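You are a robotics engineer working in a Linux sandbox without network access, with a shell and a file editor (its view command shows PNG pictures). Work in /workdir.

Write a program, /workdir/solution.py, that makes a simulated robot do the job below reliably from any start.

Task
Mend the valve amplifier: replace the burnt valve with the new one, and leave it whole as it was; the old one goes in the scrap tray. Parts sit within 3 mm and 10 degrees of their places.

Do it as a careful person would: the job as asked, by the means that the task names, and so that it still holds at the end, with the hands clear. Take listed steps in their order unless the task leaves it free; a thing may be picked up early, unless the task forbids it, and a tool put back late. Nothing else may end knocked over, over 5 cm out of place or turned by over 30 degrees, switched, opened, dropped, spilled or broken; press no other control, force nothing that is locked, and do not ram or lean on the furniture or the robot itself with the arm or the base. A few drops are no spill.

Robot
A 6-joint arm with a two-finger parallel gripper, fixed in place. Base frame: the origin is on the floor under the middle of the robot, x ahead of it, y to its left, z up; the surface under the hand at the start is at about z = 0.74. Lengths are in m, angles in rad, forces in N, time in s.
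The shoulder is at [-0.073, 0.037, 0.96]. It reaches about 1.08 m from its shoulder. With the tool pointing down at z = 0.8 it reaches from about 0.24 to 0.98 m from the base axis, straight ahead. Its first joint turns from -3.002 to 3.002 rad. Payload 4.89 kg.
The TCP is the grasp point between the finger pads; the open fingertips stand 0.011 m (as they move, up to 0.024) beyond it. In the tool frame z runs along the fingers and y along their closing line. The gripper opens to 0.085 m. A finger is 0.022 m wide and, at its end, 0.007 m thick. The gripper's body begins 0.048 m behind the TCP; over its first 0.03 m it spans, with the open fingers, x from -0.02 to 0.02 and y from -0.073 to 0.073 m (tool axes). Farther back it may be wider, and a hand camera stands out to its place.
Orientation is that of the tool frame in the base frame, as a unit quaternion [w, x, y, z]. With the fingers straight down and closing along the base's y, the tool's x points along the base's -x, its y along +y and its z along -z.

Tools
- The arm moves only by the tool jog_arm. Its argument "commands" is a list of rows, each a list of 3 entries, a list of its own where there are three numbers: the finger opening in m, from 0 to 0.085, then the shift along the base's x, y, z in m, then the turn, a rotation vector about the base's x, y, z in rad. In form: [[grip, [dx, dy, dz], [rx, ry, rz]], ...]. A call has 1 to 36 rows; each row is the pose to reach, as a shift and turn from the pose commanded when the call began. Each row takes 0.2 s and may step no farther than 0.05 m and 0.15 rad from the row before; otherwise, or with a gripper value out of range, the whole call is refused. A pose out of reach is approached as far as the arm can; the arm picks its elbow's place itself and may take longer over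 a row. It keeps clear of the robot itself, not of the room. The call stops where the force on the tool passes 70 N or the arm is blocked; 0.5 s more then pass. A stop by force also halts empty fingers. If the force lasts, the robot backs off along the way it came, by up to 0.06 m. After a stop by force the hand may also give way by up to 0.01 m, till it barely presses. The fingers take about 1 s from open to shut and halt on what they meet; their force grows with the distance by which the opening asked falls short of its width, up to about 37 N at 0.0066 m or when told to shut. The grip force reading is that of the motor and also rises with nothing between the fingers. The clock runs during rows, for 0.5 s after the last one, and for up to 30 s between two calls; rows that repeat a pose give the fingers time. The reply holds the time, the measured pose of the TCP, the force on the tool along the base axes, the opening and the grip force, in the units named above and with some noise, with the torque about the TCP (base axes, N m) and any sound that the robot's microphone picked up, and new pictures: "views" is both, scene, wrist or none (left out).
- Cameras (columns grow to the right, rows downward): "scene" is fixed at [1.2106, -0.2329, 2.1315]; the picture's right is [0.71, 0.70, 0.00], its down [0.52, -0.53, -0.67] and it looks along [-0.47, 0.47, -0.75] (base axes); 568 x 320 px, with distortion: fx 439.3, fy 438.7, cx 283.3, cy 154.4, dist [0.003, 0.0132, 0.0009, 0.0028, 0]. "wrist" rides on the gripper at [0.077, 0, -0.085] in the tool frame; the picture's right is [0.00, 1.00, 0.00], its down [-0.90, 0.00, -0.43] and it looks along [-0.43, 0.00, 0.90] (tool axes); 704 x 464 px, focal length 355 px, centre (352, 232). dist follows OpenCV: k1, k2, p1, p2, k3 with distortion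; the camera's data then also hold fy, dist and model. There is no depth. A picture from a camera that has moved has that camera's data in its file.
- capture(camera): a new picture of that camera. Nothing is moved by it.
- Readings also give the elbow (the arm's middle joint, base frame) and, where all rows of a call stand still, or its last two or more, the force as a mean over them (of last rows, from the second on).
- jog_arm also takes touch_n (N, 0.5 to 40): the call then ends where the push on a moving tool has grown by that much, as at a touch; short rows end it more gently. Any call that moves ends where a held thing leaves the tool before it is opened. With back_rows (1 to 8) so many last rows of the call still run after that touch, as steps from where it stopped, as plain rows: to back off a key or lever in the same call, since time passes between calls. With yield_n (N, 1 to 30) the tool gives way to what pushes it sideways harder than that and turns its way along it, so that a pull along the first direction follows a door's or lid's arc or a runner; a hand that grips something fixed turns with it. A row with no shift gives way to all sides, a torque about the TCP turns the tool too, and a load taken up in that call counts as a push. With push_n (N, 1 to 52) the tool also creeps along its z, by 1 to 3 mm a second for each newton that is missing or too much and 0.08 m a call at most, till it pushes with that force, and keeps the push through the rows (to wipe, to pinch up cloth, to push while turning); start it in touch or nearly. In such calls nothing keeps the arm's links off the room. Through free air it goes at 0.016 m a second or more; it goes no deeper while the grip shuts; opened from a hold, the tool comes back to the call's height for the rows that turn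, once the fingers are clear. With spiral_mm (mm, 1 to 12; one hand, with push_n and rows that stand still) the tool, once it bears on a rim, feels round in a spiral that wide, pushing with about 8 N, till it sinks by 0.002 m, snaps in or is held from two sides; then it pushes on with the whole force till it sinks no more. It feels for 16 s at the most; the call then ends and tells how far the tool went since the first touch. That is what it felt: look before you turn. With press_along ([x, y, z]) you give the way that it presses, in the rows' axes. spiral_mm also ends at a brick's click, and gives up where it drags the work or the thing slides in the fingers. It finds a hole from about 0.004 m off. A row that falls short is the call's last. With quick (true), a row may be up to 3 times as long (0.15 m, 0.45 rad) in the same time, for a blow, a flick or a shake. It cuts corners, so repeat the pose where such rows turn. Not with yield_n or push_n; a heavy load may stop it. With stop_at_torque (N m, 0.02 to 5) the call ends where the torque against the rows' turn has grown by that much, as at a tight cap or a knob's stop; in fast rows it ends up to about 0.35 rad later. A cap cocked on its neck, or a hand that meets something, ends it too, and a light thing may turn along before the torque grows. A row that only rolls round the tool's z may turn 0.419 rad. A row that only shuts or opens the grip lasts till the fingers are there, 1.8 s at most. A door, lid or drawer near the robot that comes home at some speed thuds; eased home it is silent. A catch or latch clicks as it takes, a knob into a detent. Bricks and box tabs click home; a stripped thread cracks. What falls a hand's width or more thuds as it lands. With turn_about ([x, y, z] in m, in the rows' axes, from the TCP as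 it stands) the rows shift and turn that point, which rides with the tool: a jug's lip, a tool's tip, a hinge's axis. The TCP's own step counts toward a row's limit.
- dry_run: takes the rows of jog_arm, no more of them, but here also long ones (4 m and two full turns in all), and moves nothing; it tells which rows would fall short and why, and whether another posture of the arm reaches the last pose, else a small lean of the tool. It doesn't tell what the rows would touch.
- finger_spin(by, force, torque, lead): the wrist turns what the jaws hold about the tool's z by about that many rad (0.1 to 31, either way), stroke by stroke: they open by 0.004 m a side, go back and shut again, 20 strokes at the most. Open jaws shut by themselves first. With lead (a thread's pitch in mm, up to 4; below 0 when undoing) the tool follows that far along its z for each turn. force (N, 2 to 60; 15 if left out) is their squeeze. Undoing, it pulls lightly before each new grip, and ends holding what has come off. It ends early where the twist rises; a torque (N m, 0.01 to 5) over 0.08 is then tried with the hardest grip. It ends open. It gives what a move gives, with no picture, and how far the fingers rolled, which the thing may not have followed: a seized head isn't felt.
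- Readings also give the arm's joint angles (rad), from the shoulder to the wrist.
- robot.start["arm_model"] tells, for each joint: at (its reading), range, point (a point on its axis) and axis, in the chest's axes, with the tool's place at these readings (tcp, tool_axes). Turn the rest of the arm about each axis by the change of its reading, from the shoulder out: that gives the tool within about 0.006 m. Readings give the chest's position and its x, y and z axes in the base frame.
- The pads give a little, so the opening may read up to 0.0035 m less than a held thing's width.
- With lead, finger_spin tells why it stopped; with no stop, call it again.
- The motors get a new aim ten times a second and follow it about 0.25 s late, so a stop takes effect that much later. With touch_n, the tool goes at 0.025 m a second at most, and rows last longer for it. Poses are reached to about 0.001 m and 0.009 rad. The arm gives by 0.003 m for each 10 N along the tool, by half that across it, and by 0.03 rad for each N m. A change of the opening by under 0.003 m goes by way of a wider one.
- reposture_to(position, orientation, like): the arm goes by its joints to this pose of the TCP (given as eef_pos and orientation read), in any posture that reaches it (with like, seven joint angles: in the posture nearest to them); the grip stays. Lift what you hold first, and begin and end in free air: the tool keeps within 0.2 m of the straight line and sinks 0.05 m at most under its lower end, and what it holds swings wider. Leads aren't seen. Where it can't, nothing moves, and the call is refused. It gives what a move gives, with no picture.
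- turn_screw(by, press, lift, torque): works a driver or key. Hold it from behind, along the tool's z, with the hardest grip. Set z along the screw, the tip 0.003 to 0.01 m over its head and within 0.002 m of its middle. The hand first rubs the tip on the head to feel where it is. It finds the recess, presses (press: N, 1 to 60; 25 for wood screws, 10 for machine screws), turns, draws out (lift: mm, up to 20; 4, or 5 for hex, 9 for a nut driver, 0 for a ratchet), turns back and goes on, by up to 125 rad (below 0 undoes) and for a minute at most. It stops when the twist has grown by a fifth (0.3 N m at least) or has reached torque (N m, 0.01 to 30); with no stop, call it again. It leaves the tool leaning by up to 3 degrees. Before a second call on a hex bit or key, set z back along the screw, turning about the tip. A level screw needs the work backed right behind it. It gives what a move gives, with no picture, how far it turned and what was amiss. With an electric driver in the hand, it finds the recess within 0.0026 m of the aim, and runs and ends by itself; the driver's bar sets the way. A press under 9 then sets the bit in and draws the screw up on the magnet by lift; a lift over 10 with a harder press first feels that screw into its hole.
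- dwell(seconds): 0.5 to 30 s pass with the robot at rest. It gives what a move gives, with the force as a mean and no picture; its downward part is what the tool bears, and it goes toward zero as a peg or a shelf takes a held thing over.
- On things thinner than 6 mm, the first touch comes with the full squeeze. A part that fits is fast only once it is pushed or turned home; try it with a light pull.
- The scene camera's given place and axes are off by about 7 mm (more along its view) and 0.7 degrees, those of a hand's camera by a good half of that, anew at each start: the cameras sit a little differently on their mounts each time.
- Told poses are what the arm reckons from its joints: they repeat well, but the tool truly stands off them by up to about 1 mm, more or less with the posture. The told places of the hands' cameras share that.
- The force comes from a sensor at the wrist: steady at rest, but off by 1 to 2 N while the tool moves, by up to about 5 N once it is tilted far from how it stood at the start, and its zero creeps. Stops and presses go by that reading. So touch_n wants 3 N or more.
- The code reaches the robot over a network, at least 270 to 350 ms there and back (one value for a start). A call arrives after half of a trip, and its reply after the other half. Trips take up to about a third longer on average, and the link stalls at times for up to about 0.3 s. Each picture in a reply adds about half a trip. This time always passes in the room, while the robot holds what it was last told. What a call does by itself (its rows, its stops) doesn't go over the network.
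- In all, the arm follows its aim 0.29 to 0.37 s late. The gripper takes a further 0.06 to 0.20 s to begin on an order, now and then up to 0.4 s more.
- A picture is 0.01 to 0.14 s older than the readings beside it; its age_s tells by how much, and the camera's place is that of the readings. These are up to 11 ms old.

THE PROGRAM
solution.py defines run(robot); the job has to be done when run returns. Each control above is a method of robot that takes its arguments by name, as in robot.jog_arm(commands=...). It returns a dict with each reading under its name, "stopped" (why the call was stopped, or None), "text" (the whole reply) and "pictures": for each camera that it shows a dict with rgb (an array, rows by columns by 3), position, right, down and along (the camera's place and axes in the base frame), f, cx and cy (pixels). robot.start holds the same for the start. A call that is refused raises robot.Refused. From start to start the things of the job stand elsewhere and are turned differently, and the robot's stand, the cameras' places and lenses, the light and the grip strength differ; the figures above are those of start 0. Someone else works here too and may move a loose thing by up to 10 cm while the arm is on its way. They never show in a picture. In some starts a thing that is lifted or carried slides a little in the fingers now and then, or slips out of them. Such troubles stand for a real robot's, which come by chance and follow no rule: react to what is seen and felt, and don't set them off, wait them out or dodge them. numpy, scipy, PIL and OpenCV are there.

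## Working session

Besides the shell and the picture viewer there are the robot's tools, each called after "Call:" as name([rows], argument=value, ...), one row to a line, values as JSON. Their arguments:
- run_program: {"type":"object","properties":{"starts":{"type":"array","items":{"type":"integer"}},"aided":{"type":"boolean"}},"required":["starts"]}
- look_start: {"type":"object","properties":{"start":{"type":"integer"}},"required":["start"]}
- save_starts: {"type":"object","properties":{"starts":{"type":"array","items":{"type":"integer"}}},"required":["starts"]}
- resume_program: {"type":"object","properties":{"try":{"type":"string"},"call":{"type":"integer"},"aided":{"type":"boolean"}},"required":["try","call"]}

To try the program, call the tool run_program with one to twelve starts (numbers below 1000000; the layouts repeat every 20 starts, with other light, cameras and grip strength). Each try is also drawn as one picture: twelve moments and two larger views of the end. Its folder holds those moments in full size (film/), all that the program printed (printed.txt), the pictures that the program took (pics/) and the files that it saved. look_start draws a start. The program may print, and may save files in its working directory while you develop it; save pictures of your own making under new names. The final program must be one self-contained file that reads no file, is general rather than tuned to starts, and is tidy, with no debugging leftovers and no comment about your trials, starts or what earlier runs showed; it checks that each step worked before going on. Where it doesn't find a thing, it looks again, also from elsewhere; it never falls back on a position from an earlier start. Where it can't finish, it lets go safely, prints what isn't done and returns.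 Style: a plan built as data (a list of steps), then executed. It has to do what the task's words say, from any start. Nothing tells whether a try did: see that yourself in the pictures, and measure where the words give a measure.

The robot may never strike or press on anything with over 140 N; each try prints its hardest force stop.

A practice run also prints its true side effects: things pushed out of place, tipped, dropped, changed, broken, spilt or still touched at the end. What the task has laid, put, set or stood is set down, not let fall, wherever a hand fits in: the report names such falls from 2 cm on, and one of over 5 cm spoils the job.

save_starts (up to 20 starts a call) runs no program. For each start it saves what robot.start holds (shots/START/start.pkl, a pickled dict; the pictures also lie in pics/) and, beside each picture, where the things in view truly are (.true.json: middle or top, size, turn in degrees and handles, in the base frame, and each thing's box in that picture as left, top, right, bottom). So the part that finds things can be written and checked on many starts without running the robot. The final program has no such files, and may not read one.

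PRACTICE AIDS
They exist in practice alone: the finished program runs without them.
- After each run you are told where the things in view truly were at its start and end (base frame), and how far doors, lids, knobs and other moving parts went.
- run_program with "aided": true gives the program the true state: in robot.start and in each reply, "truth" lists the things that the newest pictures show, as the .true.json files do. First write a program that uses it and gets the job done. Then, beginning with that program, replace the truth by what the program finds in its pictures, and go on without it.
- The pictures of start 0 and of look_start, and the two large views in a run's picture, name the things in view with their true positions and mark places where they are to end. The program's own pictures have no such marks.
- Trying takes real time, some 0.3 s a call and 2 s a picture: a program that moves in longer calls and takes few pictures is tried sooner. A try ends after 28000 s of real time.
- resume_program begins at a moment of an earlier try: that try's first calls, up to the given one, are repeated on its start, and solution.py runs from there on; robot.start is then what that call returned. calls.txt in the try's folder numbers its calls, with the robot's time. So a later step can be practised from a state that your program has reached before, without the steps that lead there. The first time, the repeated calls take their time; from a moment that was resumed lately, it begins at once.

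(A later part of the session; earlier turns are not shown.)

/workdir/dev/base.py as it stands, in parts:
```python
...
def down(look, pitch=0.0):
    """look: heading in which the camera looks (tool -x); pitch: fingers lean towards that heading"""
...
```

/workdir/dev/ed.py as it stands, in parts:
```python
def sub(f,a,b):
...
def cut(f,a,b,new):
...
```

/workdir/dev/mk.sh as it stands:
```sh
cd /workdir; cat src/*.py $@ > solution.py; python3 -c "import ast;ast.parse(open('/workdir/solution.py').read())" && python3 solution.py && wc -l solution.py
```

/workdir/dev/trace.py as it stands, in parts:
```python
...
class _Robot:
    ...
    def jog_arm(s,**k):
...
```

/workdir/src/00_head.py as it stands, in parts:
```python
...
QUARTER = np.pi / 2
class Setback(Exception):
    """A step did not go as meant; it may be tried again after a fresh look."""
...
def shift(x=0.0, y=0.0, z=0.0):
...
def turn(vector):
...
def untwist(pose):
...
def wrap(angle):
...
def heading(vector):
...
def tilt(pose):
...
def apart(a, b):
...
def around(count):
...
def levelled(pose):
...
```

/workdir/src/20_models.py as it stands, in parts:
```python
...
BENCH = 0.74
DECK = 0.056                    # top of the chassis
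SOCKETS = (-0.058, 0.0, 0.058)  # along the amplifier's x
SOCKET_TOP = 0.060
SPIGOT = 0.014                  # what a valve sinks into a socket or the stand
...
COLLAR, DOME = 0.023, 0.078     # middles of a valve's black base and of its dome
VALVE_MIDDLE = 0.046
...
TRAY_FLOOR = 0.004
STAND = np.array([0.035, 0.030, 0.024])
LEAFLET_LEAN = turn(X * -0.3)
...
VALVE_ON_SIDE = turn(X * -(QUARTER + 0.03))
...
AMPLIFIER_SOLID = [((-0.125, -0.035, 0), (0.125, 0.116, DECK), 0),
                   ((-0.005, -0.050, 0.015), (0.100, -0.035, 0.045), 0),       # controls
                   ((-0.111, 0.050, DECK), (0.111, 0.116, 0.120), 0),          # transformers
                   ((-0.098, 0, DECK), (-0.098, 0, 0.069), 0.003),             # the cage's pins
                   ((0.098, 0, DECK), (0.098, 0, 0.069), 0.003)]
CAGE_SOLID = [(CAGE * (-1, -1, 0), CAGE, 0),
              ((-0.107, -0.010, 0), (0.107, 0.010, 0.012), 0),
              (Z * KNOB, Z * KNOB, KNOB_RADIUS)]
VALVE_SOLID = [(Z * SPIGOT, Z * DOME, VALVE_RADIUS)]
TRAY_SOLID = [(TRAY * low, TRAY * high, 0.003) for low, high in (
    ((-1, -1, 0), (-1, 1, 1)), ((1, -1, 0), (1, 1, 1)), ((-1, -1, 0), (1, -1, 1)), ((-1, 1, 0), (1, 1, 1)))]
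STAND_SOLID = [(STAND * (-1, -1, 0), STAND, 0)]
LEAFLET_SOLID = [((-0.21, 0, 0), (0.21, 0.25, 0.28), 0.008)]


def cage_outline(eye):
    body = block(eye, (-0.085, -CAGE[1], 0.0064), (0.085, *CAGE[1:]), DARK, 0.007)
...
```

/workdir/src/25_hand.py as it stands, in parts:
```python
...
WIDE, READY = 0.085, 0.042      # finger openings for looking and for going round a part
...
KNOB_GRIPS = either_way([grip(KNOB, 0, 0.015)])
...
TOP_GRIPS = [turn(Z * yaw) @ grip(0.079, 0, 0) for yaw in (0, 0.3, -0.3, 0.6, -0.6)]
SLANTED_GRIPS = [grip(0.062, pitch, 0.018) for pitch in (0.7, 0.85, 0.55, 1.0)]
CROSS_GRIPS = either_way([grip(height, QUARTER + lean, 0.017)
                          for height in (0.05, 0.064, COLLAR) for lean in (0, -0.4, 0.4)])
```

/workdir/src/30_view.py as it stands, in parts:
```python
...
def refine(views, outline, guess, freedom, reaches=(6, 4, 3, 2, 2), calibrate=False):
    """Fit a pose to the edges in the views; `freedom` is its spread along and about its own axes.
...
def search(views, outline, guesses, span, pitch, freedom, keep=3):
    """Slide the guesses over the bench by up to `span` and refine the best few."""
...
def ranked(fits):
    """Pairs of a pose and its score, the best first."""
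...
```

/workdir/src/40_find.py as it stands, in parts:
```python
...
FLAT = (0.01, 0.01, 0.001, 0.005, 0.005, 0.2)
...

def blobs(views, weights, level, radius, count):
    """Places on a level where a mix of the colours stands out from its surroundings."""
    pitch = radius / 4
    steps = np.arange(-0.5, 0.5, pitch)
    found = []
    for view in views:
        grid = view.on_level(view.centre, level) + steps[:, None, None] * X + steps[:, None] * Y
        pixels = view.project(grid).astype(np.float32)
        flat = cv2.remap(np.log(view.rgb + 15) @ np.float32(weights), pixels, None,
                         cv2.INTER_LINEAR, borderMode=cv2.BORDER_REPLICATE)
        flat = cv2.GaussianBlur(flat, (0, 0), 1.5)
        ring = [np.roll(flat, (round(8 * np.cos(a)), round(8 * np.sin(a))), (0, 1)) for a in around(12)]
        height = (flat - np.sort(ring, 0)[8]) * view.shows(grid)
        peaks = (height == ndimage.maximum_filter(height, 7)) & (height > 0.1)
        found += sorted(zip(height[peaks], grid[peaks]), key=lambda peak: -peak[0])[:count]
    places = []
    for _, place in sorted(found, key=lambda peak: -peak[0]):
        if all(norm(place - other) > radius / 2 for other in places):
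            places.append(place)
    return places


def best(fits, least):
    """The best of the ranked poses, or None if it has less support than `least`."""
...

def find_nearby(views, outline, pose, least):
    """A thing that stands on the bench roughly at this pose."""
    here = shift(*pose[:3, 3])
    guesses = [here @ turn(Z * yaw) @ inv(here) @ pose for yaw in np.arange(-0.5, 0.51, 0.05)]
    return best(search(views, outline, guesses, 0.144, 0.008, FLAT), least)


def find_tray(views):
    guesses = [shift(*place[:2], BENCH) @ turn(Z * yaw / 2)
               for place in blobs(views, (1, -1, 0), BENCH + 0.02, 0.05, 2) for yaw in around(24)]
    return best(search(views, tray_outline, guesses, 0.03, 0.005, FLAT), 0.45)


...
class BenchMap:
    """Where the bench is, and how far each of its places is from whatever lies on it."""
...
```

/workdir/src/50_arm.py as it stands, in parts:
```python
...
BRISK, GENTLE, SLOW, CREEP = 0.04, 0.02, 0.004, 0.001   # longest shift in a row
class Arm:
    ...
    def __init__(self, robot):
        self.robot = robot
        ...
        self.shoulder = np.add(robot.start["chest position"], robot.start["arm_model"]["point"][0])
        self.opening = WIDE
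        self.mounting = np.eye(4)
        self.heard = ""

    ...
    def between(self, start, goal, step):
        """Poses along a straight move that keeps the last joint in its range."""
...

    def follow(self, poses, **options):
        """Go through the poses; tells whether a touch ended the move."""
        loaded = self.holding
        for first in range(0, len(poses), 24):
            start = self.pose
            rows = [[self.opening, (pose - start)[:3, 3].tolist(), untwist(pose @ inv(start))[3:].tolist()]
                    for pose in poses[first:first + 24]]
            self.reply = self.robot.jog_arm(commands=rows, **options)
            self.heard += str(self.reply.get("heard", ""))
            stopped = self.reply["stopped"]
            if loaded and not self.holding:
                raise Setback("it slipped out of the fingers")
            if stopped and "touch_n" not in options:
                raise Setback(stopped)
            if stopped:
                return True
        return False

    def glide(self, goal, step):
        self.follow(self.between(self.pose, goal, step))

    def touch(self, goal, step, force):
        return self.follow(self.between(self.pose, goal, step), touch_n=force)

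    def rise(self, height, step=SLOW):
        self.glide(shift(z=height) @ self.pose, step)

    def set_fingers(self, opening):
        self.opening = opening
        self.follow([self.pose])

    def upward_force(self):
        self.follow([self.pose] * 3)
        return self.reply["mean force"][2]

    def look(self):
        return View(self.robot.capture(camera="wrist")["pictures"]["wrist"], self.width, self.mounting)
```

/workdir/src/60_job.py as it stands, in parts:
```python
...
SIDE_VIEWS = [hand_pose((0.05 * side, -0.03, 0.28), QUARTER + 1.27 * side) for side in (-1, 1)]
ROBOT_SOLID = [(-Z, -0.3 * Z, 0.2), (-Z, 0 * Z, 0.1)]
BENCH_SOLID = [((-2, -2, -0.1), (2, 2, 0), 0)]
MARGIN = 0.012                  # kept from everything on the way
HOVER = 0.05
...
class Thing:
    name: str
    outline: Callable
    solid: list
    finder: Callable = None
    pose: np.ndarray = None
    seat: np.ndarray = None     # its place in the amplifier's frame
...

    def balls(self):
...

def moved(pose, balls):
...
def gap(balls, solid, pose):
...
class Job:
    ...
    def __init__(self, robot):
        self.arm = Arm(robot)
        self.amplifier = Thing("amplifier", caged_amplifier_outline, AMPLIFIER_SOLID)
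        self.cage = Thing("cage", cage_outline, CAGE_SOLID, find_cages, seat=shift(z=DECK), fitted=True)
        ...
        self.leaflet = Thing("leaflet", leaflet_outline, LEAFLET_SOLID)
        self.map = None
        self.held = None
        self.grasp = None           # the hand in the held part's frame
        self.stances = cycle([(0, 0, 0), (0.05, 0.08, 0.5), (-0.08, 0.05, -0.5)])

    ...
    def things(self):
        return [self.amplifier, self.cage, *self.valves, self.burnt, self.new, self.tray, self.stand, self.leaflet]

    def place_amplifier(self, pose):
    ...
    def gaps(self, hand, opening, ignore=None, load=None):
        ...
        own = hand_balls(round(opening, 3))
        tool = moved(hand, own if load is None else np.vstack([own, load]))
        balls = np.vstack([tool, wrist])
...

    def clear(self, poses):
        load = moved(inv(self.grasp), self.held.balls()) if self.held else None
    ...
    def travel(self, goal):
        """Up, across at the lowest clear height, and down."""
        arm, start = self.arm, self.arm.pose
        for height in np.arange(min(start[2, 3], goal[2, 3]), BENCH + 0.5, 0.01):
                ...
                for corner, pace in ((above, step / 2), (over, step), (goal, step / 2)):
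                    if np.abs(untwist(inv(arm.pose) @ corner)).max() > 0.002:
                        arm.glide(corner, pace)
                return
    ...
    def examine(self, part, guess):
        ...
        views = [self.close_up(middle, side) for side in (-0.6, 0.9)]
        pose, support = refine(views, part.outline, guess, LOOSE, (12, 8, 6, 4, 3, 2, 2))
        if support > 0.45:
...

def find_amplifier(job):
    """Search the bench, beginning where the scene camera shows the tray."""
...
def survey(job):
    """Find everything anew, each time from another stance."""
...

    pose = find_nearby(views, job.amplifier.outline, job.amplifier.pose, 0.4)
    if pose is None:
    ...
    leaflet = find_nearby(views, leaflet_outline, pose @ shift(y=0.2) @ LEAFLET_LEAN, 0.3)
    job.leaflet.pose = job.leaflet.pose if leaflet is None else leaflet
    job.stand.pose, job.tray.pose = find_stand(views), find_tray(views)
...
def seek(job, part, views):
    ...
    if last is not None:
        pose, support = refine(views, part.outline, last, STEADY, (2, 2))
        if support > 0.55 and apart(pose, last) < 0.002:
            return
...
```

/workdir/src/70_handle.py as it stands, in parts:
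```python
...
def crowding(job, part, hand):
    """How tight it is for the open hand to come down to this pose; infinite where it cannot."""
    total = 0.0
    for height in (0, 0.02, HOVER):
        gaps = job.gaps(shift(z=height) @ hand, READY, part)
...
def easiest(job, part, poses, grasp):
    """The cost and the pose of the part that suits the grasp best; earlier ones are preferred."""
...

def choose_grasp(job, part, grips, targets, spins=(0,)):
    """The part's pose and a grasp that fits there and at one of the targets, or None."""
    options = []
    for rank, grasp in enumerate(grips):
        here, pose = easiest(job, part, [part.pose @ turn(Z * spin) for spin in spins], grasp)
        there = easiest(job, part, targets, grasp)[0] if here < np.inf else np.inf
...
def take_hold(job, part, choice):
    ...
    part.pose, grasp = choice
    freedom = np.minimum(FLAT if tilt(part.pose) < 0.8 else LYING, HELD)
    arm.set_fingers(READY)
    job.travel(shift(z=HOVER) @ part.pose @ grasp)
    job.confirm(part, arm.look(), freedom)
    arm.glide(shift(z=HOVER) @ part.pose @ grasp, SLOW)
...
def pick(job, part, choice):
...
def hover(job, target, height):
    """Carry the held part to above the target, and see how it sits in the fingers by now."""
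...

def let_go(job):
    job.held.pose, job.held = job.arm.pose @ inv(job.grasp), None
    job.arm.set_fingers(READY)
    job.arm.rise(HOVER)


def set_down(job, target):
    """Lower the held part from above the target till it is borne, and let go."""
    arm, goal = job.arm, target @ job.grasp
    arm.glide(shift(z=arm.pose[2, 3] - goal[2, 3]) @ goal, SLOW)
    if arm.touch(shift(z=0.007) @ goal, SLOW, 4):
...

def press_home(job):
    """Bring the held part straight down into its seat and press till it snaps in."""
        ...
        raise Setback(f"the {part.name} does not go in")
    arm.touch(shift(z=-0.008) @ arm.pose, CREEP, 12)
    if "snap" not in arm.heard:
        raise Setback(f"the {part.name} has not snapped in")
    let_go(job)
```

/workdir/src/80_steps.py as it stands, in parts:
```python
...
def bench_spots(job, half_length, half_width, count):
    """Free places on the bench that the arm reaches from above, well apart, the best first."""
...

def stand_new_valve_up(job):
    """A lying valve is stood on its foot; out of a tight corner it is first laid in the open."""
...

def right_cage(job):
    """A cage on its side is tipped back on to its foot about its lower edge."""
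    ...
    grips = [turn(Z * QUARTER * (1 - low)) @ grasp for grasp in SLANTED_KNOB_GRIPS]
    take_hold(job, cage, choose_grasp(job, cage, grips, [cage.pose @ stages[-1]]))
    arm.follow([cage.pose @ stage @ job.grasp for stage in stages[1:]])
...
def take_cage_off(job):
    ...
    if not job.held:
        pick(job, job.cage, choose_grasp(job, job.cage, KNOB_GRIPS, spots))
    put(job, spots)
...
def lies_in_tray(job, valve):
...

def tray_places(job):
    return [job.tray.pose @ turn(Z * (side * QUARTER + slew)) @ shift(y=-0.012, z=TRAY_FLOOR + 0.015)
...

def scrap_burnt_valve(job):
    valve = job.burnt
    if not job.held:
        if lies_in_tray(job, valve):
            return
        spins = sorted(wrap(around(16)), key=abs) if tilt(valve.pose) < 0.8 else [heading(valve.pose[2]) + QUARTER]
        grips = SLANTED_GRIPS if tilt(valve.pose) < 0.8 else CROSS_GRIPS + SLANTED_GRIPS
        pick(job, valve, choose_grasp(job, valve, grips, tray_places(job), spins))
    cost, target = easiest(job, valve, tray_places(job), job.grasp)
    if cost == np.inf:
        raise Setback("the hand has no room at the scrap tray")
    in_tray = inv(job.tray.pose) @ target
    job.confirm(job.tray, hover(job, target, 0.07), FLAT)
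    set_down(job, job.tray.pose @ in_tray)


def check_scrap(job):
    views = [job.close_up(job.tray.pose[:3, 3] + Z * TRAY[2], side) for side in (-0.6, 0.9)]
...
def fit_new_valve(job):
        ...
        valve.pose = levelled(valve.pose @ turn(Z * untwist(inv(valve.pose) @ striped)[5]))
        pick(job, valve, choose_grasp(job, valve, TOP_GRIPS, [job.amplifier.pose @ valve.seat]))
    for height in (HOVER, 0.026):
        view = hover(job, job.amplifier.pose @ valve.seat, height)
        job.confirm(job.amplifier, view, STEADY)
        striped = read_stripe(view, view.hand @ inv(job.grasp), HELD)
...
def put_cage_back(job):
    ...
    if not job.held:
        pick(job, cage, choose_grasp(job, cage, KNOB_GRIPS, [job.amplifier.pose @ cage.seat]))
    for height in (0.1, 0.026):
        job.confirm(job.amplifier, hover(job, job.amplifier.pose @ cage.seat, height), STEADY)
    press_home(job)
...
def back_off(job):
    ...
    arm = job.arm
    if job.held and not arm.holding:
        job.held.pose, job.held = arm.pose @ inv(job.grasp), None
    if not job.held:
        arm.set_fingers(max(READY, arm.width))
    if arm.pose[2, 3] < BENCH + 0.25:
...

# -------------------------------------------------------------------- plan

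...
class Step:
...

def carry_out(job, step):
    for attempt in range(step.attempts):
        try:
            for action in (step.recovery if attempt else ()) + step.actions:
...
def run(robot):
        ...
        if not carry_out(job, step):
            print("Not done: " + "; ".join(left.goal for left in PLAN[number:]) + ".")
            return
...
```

```bash
cd /workdir && python3 - <<'E'
exec(open('dev/ed.py').read())
f='src/20_models.py'
sub(f,'''LEAFLET_SOLID = [((-0.21, 0, 0), (0.21, 0.25, 0.28), 0.008)]
''','''LEAFLET_SOLID = [((-0.21, 0, 0), (0.21, 0.25, 0.28), 0.008)]
BENCH_SOLID = [((-2, -2, -0.1), (2, 2, 0), 0)]
ROBOT_SOLID = [((-0.25, -0.25, -1), (0.15, 0.12, -0.16), 0.025), (-Z, 0 * Z, 0.06)]   # from its shoulder
''')
f='src/40_find.py'
cut(f,'FLAT = ','def blobs','''FLAT = (0.01, 0.01, 0.0002, 0.002, 0.002, 0.2)
LYING = (0.01, 0.0002, 0.01, 0.002, 0.2, 0)
LOOSE = (0.01, 0.01, 0.01, 0.1, 0.1, 0.2)
HELD = (0.003, 0.003, 0.002, 0.06, 0.06, 0.2)
STEADY = (0.003, 0.003, 0, 0, 0, 0.002)


def resting(pose):
    """The freedom of a thing that can only slide on what bears it."""
    return FLAT if tilt(pose) < 0.8 else LYING


''')
cut(f,'def find_nearby','def find_tray','''def find_nearby(views, outline, pose, pitch, least):
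    """A thing that stands on the bench roughly at this pose."""
    here = shift(*pose[:3, 3])
    guesses = [here @ turn(Z * yaw) @ inv(here) @ pose for yaw in np.arange(-0.5, 0.51, 0.05)]
    return best(search(views, outline, guesses, 0.12, pitch, FLAT), least)


''')
f='src/50_arm.py'
sub(f,'''        self.opening = WIDE
''','''        self.aim = self.pose
        self.opening = WIDE
''')
cut(f,'    def follow','    def upward_force','''    def follow(self, poses, **options):
        """Go through the poses; tells whether a touch ended the move."""
        loaded = self.holding
        for first in range(0, len(poses), 24):
            stretch = poses[first:first + 24]
            rows = [[self.opening, (pose - self.aim)[:3, 3].tolist(), untwist(pose @ inv(self.aim))[3:].tolist()]
                    for pose in stretch]
            self.reply = self.robot.jog_arm(commands=rows, **options)
            self.heard += str(self.reply.get("heard", ""))
            stopped = self.reply["stopped"]
            short = "out of reach" in self.reply["text"]
            self.aim = self.pose if stopped or short else stretch[-1]
            if loaded and not self.holding:
                raise Setback("the part slipped out of the fingers")
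            if short and apart(self.pose, stretch[-1]) > 0.003:
                raise Setback("the arm fell short of its aim")
            if stopped and "touch_n" not in options:
                raise Setback(stopped)
            if stopped:
                return True
        return False

    def glide(self, goal, step):
        if np.abs(untwist(inv(self.aim) @ goal)).max() > 0.0002:
            self.follow(self.between(self.aim, goal, step))

    def touch(self, goal, step, force):
        return self.follow(self.between(self.aim, goal, step), touch_n=force)

    def rise(self, height, step=SLOW):
        self.glide(shift(z=height) @ self.aim, step)

    def set_fingers(self, opening):
        if opening != self.opening:
            self.opening = opening
            self.follow([self.aim])

''')
sub(f,'[self.pose] * 3','[self.aim] * 3')
f='src/60_job.py'
cut(f,'ROBOT_SOLID','MARGIN =','')
sub(f,'''    outline: Callable
    solid: list
''','''    solid: list
    outline: Callable = None
''')
cut(f,'        self.amplifier = Thing','        self.map = None','''        self.amplifier = Thing("amplifier", AMPLIFIER_SOLID, caged_amplifier_outline)
        self.cage = Thing("cage", CAGE_SOLID, cage_outline, find_cages, seat=shift(z=DECK), fitted=True)
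        self.valves = [Thing("valve", VALVE_SOLID, seat=shift(x, 0, SOCKET_TOP - SPIGOT), fitted=True)
                       for x in SOCKETS]
        self.burnt = Thing("burnt valve", VALVE_SOLID, burnt_valve_outline,
                           partial(find_valves, burnt_valve_outline, DOME, Y), fitted=True)
        self.new = Thing("new valve", VALVE_SOLID, valve_outline, partial(find_valves, valve_outline, COLLAR, -Y))
        self.tray = Thing("scrap tray", TRAY_SOLID, tray_outline)
        self.stand = Thing("stand", STAND_SOLID, stand_outline)
        self.leaflet = Thing("leaflet", LEAFLET_SOLID)
        self.fixtures = [Thing("bench", BENCH_SOLID, pose=shift(z=BENCH)),
                         Thing("robot", ROBOT_SOLID, pose=shift(*self.arm.shoulder))]
''')
sub(f,'''        return [self.amplifier, self.cage, *self.valves, self.burnt, self.new, self.tray, self.stand, self.leaflet]''','''        return [self.amplifier, self.cage, *self.valves, self.burnt, self.new,
                self.tray, self.stand, self.leaflet, *self.fixtures]''')
cut(f,'        tool = moved(hand','    def clear','''        balls = np.vstack([wrist, moved(hand, own if load is None else np.vstack([own, load]))])
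        return np.array([gap(balls, thing.solid, thing.pose) for thing in self.things
                         if thing.pose is not None and thing is not ignore])

''')
sub(f,'arm, start = self.arm, self.arm.pose','arm, start = self.arm, self.arm.aim')
sub(f,'''                    if np.abs(untwist(inv(arm.pose) @ corner)).max() > 0.002:
                        arm.glide(corner, pace)''','''                    arm.glide(corner, pace)''')
cut(f,'        pose, support = refine(views, part.outline, guess, LOOSE','def find_amplifier','''        (flat, on_floor), (askew, loose) = (refine(views, part.outline, guess, freedom, (12, 8, 6, 4, 3, 2, 2))
                                            for freedom in (resting(guess), LOOSE))
        part.pose = askew if loose > on_floor + 0.12 else flat
        return max(on_floor, loose) > 0.45

    def confirm(self, thing, view):
        """Bring a thing's pose up to date from a picture of where it was."""
        freedom = STEADY if thing is self.amplifier else resting(thing.pose)
        pose = best(ranked([refine([view], thing.outline, thing.pose, freedom, (*wide, 5, 3, 2, 2))
                            for wide in ((), (14, 9))]), 0.4)
        if pose is None:
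            raise Setback(f"the {thing.name} is no longer where it was")
        if thing is self.amplifier:
            self.place_amplifier(pose)
        thing.pose = pose


''')
cut(f,'    pose = find_nearby(views, job.amplifier.outline','    job.leaflet.pose = job.leaflet.pose if','''    pose = job.amplifier.pose
    if refine(views[:2], job.amplifier.outline, pose, STEADY, (3, 2))[1] < 0.6:
        pose = find_nearby(views[:2], job.amplifier.outline, pose, 0.003, 0.6)
        if pose is None:
            raise Setback("the amplifier is not in sight")
        job.place_amplifier(levelled(pose))
    job.map = BenchMap(views, pose)
    leaflet = find_nearby(views, leaflet_outline, pose @ shift(y=0.2) @ LEAFLET_LEAN, 0.008, 0.3)
''')
sub(f,'''        pose, support = refine(views, part.outline, last, STEADY, (2, 2))
        if support > 0.55 and apart(pose, last) < 0.002:''','''        pose, support = refine(views, part.outline, last, resting(last), (3, 2, 2))
        if support > 0.5 and apart(pose, last) < 0.004:''')
f='src/70_handle.py'
sub(f,'''    total = 0.0
''','''    total = sum(norm((hand - failed)[:2, 3]) < 0.015 and norm((hand - failed)[:3, :3]) < 0.15 for failed in job.failures)
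''')
sub(f,'''    """How tight it is for the open hand to come down to this pose; infinite where it cannot."""''','''    """How hard it is for the open hand to come down to this pose; infinite where it cannot."""''')
sub('src/60_job.py','''        self.stances = ''','''        self.failures = []          # hand poses at which something went wrong
        self.stances = ''')
sub(f,'''    freedom = np.minimum(FLAT if tilt(part.pose) < 0.8 else LYING, HELD)
''','')
s=open(f).read().replace('arm.look(), freedom)','arm.look())').replace('shift(z=arm.pose[2, 3] - goal','shift(z=arm.aim[2, 3] - goal').replace('shift(z=-0.008) @ arm.pose','shift(z=-0.008) @ arm.aim'); open(f,'w').write(s)
cut(f,'def let_go','def set_down','''def let_go(job, pose):
    job.held.pose, job.held = pose, None
    job.arm.set_fingers(READY)
    job.arm.rise(HOVER)


''')
cut(f,'''    let_go(job)


def put''','def press_home','''    let_go(job, target)


def put(job, targets, base=None):
    """Set the held part down at the easiest target; one on a `base` follows that as it is seen."""
    cost, target = easiest(job, job.held, targets, job.grasp)
    if cost == np.inf:
        raise Setback(f"the hand has no room to put the {job.held.name} down")
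    view = hover(job, target, 0.06 if base else 0.03)
    if base:
        on_base = inv(base.pose) @ target
        job.confirm(base, view)
        target = base.pose @ on_base
    set_down(job, target)


''')
sub(f,'''snapped in")
    let_go(job)''','''snapped in")
    let_go(job, job.amplifier.pose @ part.seat)''')
f='src/80_steps.py'
cut(f,'def stand_new_valve_up','def right_cage','''def laid(place):
    """The pose of a valve that lies with its middle over this place and its dome towards y."""
    return place @ shift(z=0.015) @ VALVE_ON_SIDE @ shift(z=-VALVE_MIDDLE)


def all_round(poses):
    return [pose @ turn(Z * yaw) for pose in poses for yaw in sorted(wrap(around(16)), key=abs)]


def y_down(valve):
    """A lying valve's pose, turned about its axis till y points down."""
    return valve @ turn(Z * (heading(valve[2]) + QUARTER))


def stand_new_valve_up(job):
    """A lying valve goes into the stand; out of a tight corner it is first laid in the open."""
    valve = job.new
    for _ in range(3):
        if not job.held and tilt(valve.pose) < 0.2:
            return
        spots = all_round(bench_spots(job, 0.07, 0.07, 2))
        ways = [(SLANTED_GRIPS, spots, None), (CROSS_GRIPS, [laid(spot) for spot in spots], None)]
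        if job.stand.pose is not None:
            ways.insert(0, (SLANTED_GRIPS, all_round([job.stand.pose @ shift(z=STAND[2] - SPIGOT)]), job.stand))
        for grips, targets, base in ways:
            choice = None if job.held else choose_grasp(job, valve, [y_down(valve.pose)], grips, targets)
            if choice:
                pick(job, valve, choice)
            if job.held and targets[0][2, :3] @ job.grasp[:3, 2] < -0.4 and easiest(job, valve, targets, job.grasp)[0] < np.inf:
                put(job, targets, base)
                break
        else:
            raise Setback("the hand has no room to stand the new valve up")
        survey(job)
    raise Setback("the new valve does not stay upright")


''')
sub(f,'choose_grasp(job, cage, grips, [cage.pose @ stages[-1]])','choose_grasp(job, cage, [cage.pose], grips, [cage.pose @ stages[-1]])')
sub(f,'''    let_go(job)
    if not job.examine''','''    let_go(job, levelled(cage.pose @ stages[-1]))
    if not job.examine''')
sub(f,'choose_grasp(job, job.cage, KNOB_GRIPS, spots)','choose_grasp(job, job.cage, [job.cage.pose], KNOB_GRIPS, spots)')
cut(f,'def tray_places','def check_scrap','''def scrap_burnt_valve(job):
    valve = job.burnt
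    places = [laid(job.tray.pose @ turn(Z * (side * QUARTER + slew)) @ shift(y=-0.012, z=TRAY_FLOOR))
              for slew in (0, 0.25, -0.25) for side in (1, -1)]
    if not job.held:
        if lies_in_tray(job, valve):
            return
        if tilt(valve.pose) < 0.8:
            pick(job, valve, choose_grasp(job, valve, all_round([valve.pose]), SLANTED_GRIPS, places))
        else:
            pick(job, valve, choose_grasp(job, valve, [y_down(valve.pose)], CROSS_GRIPS + SLANTED_GRIPS, places))
    put(job, places, job.tray)


''')
sub(f,'choose_grasp(job, valve, TOP_GRIPS,','choose_grasp(job, valve, [valve.pose], TOP_GRIPS,')
sub(f,'choose_grasp(job, cage, KNOB_GRIPS,','choose_grasp(job, cage, [cage.pose], KNOB_GRIPS,')
s=open(f).read().replace('view, STEADY)','view)').replace('height), STEADY)','height))'); open(f,'w').write(s)
sub(f,'''    if job.held and not arm.holding:''','''    job.failures.append(arm.pose)
    if job.held and not arm.holding:''')
sub(f,'arm.set_fingers(max(READY, arm.width))','arm.set_fingers(max(READY, arm.opening))')
sub(f,'''# -------------------------------------------------------------------- plan''','''def put_aside(job):
    """Set down whatever is still held on a free place of the bench."""
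    if job.held is job.cage:
        put(job, bench_spots(job, 0.107, 0.06, 3))
    elif job.held:
        spots = all_round(bench_spots(job, 0.07, 0.07, 2))
        put(job, [laid(spot) for spot in spots] + spots)


# -------------------------------------------------------------------- plan''')
sub(f,'''

def carry_out''','''GIVE_UP = Step("let go safely", (back_off, put_aside), (), 3)


def carry_out''')
sub(f,'''            print("Not done''','''            carry_out(job, GIVE_UP)
            print("Not done''')
f='src/70_handle.py'
sub(f,'''def choose_grasp(job, part, grips, targets, spins=(0,)):
    """The part's pose and a grasp that fits there and at one of the targets, or None."""''','''def choose_grasp(job, part, poses, grips, targets):
    """One of the part's equivalent poses and a grasp that fits there and at a target, or None."""''')
sub(f,'[part.pose @ turn(Z * spin) for spin in spins]','poses')
E
sh dev/mk.sh dev/trace.py
```

```text
1380 solution.py
```

Call:
run_program(starts=[0,4,15,16], aided=true)

```text
start 0: the program ran to its end; ended at 494 s after 202 calls; force stops 0; side effects: none; picture: runs/009_start0/film.png
truly, at the start (base frame, m): valve middle [0.472, 0.57, 0.832], turned 0.0 degrees; valve middle [0.53, 0.57, 0.832], turned 0.0 degrees; valve middle [0.479, 0.462, 0.786], turned 72.0 degrees; valve cage middle [0.53, 0.57, 0.854], turned 0.0 degrees; burnt valve middle [0.588, 0.57, 0.832], turned 0.0 degrees; scrap top [0.68, 0.43, 0.744], turned 0.0 degrees; blue power lead middle [0.04, 0.722, 0.742]; orange power lead middle [0.11, 0.752, 0.742]; green power plug middle [-0.013, 0.78, 0.745], turned 0.0 degrees
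truly, at the end (base frame, m): valve middle [0.472, 0.57, 0.832], turned 0.0 degrees; valve middle [0.53, 0.57, 0.832], turned 0.0 degrees; valve middle [0.588, 0.57, 0.832], turned 0.0 degrees; valve cage middle [0.53, 0.57, 0.854], turned 0.0 degrees; burnt valve middle [0.668, 0.42, 0.759], turned -88.0 degrees; scrap top [0.68, 0.43, 0.744], turned 0.0 degrees; scrap tray middle [0.68, 0.43, 0.756], turned 0.0 degrees; amplifier chassis middle [0.53, 0.603, 0.799], turned 0.0 degrees; valve stand middle [0.36, 0.44, 0.752], turned 0.0 degrees

start 4: the program ran to its end; ended at 363 s after 132 calls; force stops 0; side effects: none; picture: runs/009_start4/film.png
truly, at the start (base frame, m): valve middle [0.422, 0.62, 0.832], turned 0.0 degrees; valve middle [0.48, 0.62, 0.832], turned 0.0 degrees; valve middle [0.442, 0.53, 0.755], turned -70.0 degrees; valve cage middle [0.48, 0.62, 0.854], turned 0.0 degrees; burnt valve middle [0.538, 0.62, 0.832], turned 0.0 degrees; scrap top [0.63, 0.48, 0.744], turned 0.0 degrees; valve stand middle [0.384, 0.474, 0.752], turned -8.0 degrees; amplifier chassis middle [0.48, 0.654, 0.799], turned 0.0 degrees
truly, at the end (base frame, m): valve middle [0.422, 0.62, 0.832], turned 0.0 degrees; valve middle [0.48, 0.62, 0.832], turned 0.0 degrees; valve middle [-0.139, 0.576, 0.786], turned 80.0 degrees; valve cage middle [0.48, 0.62, 0.854], turned 0.0 degrees; burnt valve middle [0.538, 0.62, 0.832], turned 0.0 degrees; scrap top [0.63, 0.48, 0.744], turned 0.0 degrees; blue power lead middle [-0.01, 0.772, 0.742]; green power plug middle [-0.064, 0.83, 0.745], turned 0.0 degrees; orange power lead middle [0.06, 0.802, 0.742]; blue power plug middle [-0.027, 0.89, 0.745], turned 0.0 degrees; blue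 power plug middle [0.007, 0.89, 0.745], turned 0.0 degrees; orange power plug middle [0.043, 0.95, 0.745], turned 0.0 degrees

start 15: the program ran to its end; ended at 120 s after 53 calls; force stops 0; side effects: none; picture: runs/009_start15/film.png
truly, at the start (base frame, m): valve middle [0.472, 0.52, 0.832], turned 0.0 degrees; valve middle [0.53, 0.52, 0.832], turned 0.0 degrees; valve middle [0.373, 0.591, 0.756], turned 154.0 degrees; valve cage middle [0.53, 0.52, 0.854], turned 0.0 degrees; burnt valve middle [0.588, 0.52, 0.832], turned 0.0 degrees; scrap top [0.68, 0.38, 0.744], turned 0.0 degrees; amplifier chassis middle [0.53, 0.553, 0.799], turned 0.0 degrees; valve stand middle [0.312, 0.507, 0.752], turned -25.0 degrees; leaflet middle [0.477, 0.767, 0.873], turned -3.0 degrees; scrap tray middle [0.68, 0.38, 0.756], turned 0.0 degrees
truly, at the end (base frame, m): valve middle [0.472, 0.52, 0.832], turned 0.0 degrees; valve middle [0.53, 0.52, 0.832], turned 0.0 degrees; valve middle [0.373, 0.591, 0.756], turned 154.0 degrees; valve cage middle [0.53, 0.52, 0.854], turned 0.0 degrees; burnt valve middle [0.588, 0.52, 0.832], turned 0.0 degrees; scrap top [0.68, 0.38, 0.744], turned 0.0 degrees; blue power lead middle [0.04, 0.672, 0.742]; green power plug middle [-0.013, 0.73, 0.745], turned 0.0 degrees

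start 16: the program ran to its end; ended at 276 s after 105 calls; force stops 0; side effects: none; picture: runs/009_start16/film.png
truly, at the start (base frame, m): valve middle [0.522, 0.67, 0.832], turned 0.0 degrees; valve middle [0.58, 0.67, 0.832], turned 0.0 degrees; valve middle [0.283, 0.6, 0.786], turned -38.0 degrees; valve cage middle [0.58, 0.67, 0.854], turned 0.0 degrees; burnt valve middle [0.638, 0.67, 0.832], turned 0.0 degrees; scrap top [0.59, 0.523, 0.744], turned -96.0 degrees; blue power lead middle [0.09, 0.822, 0.742]; orange power lead middle [0.16, 0.852, 0.742]; green power plug middle [0.037, 0.88, 0.745], turned 0.0 degrees; valve stand middle [0.41, 0.54, 0.752], turned 0.0 degrees; blue power plug middle [0.073, 0.94, 0.745], turned 0.0 degrees; blue power plug middle [0.107, 0.94, 0.745], turned 0.0 degrees
truly, at the end (base frame, m): valve middle [0.522, 0.67, 0.832], turned 0.0 degrees; valve middle [0.58, 0.67, 0.832], turned 0.0 degrees; valve middle [0.321, 0.641, 0.756], turned -49.0 degrees; valve cage middle [0.157, 0.569, 0.798], turned 88.0 degrees; burnt valve middle [0.638, 0.67, 0.832], turned 0.0 degrees; scrap top [0.59, 0.523, 0.744], turned -96.0 degrees; valve stand middle [0.41, 0.54, 0.752], turned 0.0 degrees; blue power lead middle [0.09, 0.822, 0.742]; orange power lead middle [0.16, 0.852, 0.742]; green power plug middle [0.037, 0.88, 0.745], turned 0.0 degrees; blue power plug middle [0.107, 0.94, 0.745], turned 0.0 degrees; blue power plug middle [0.073, 0.94, 0.745], turned 0.0 degrees
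```

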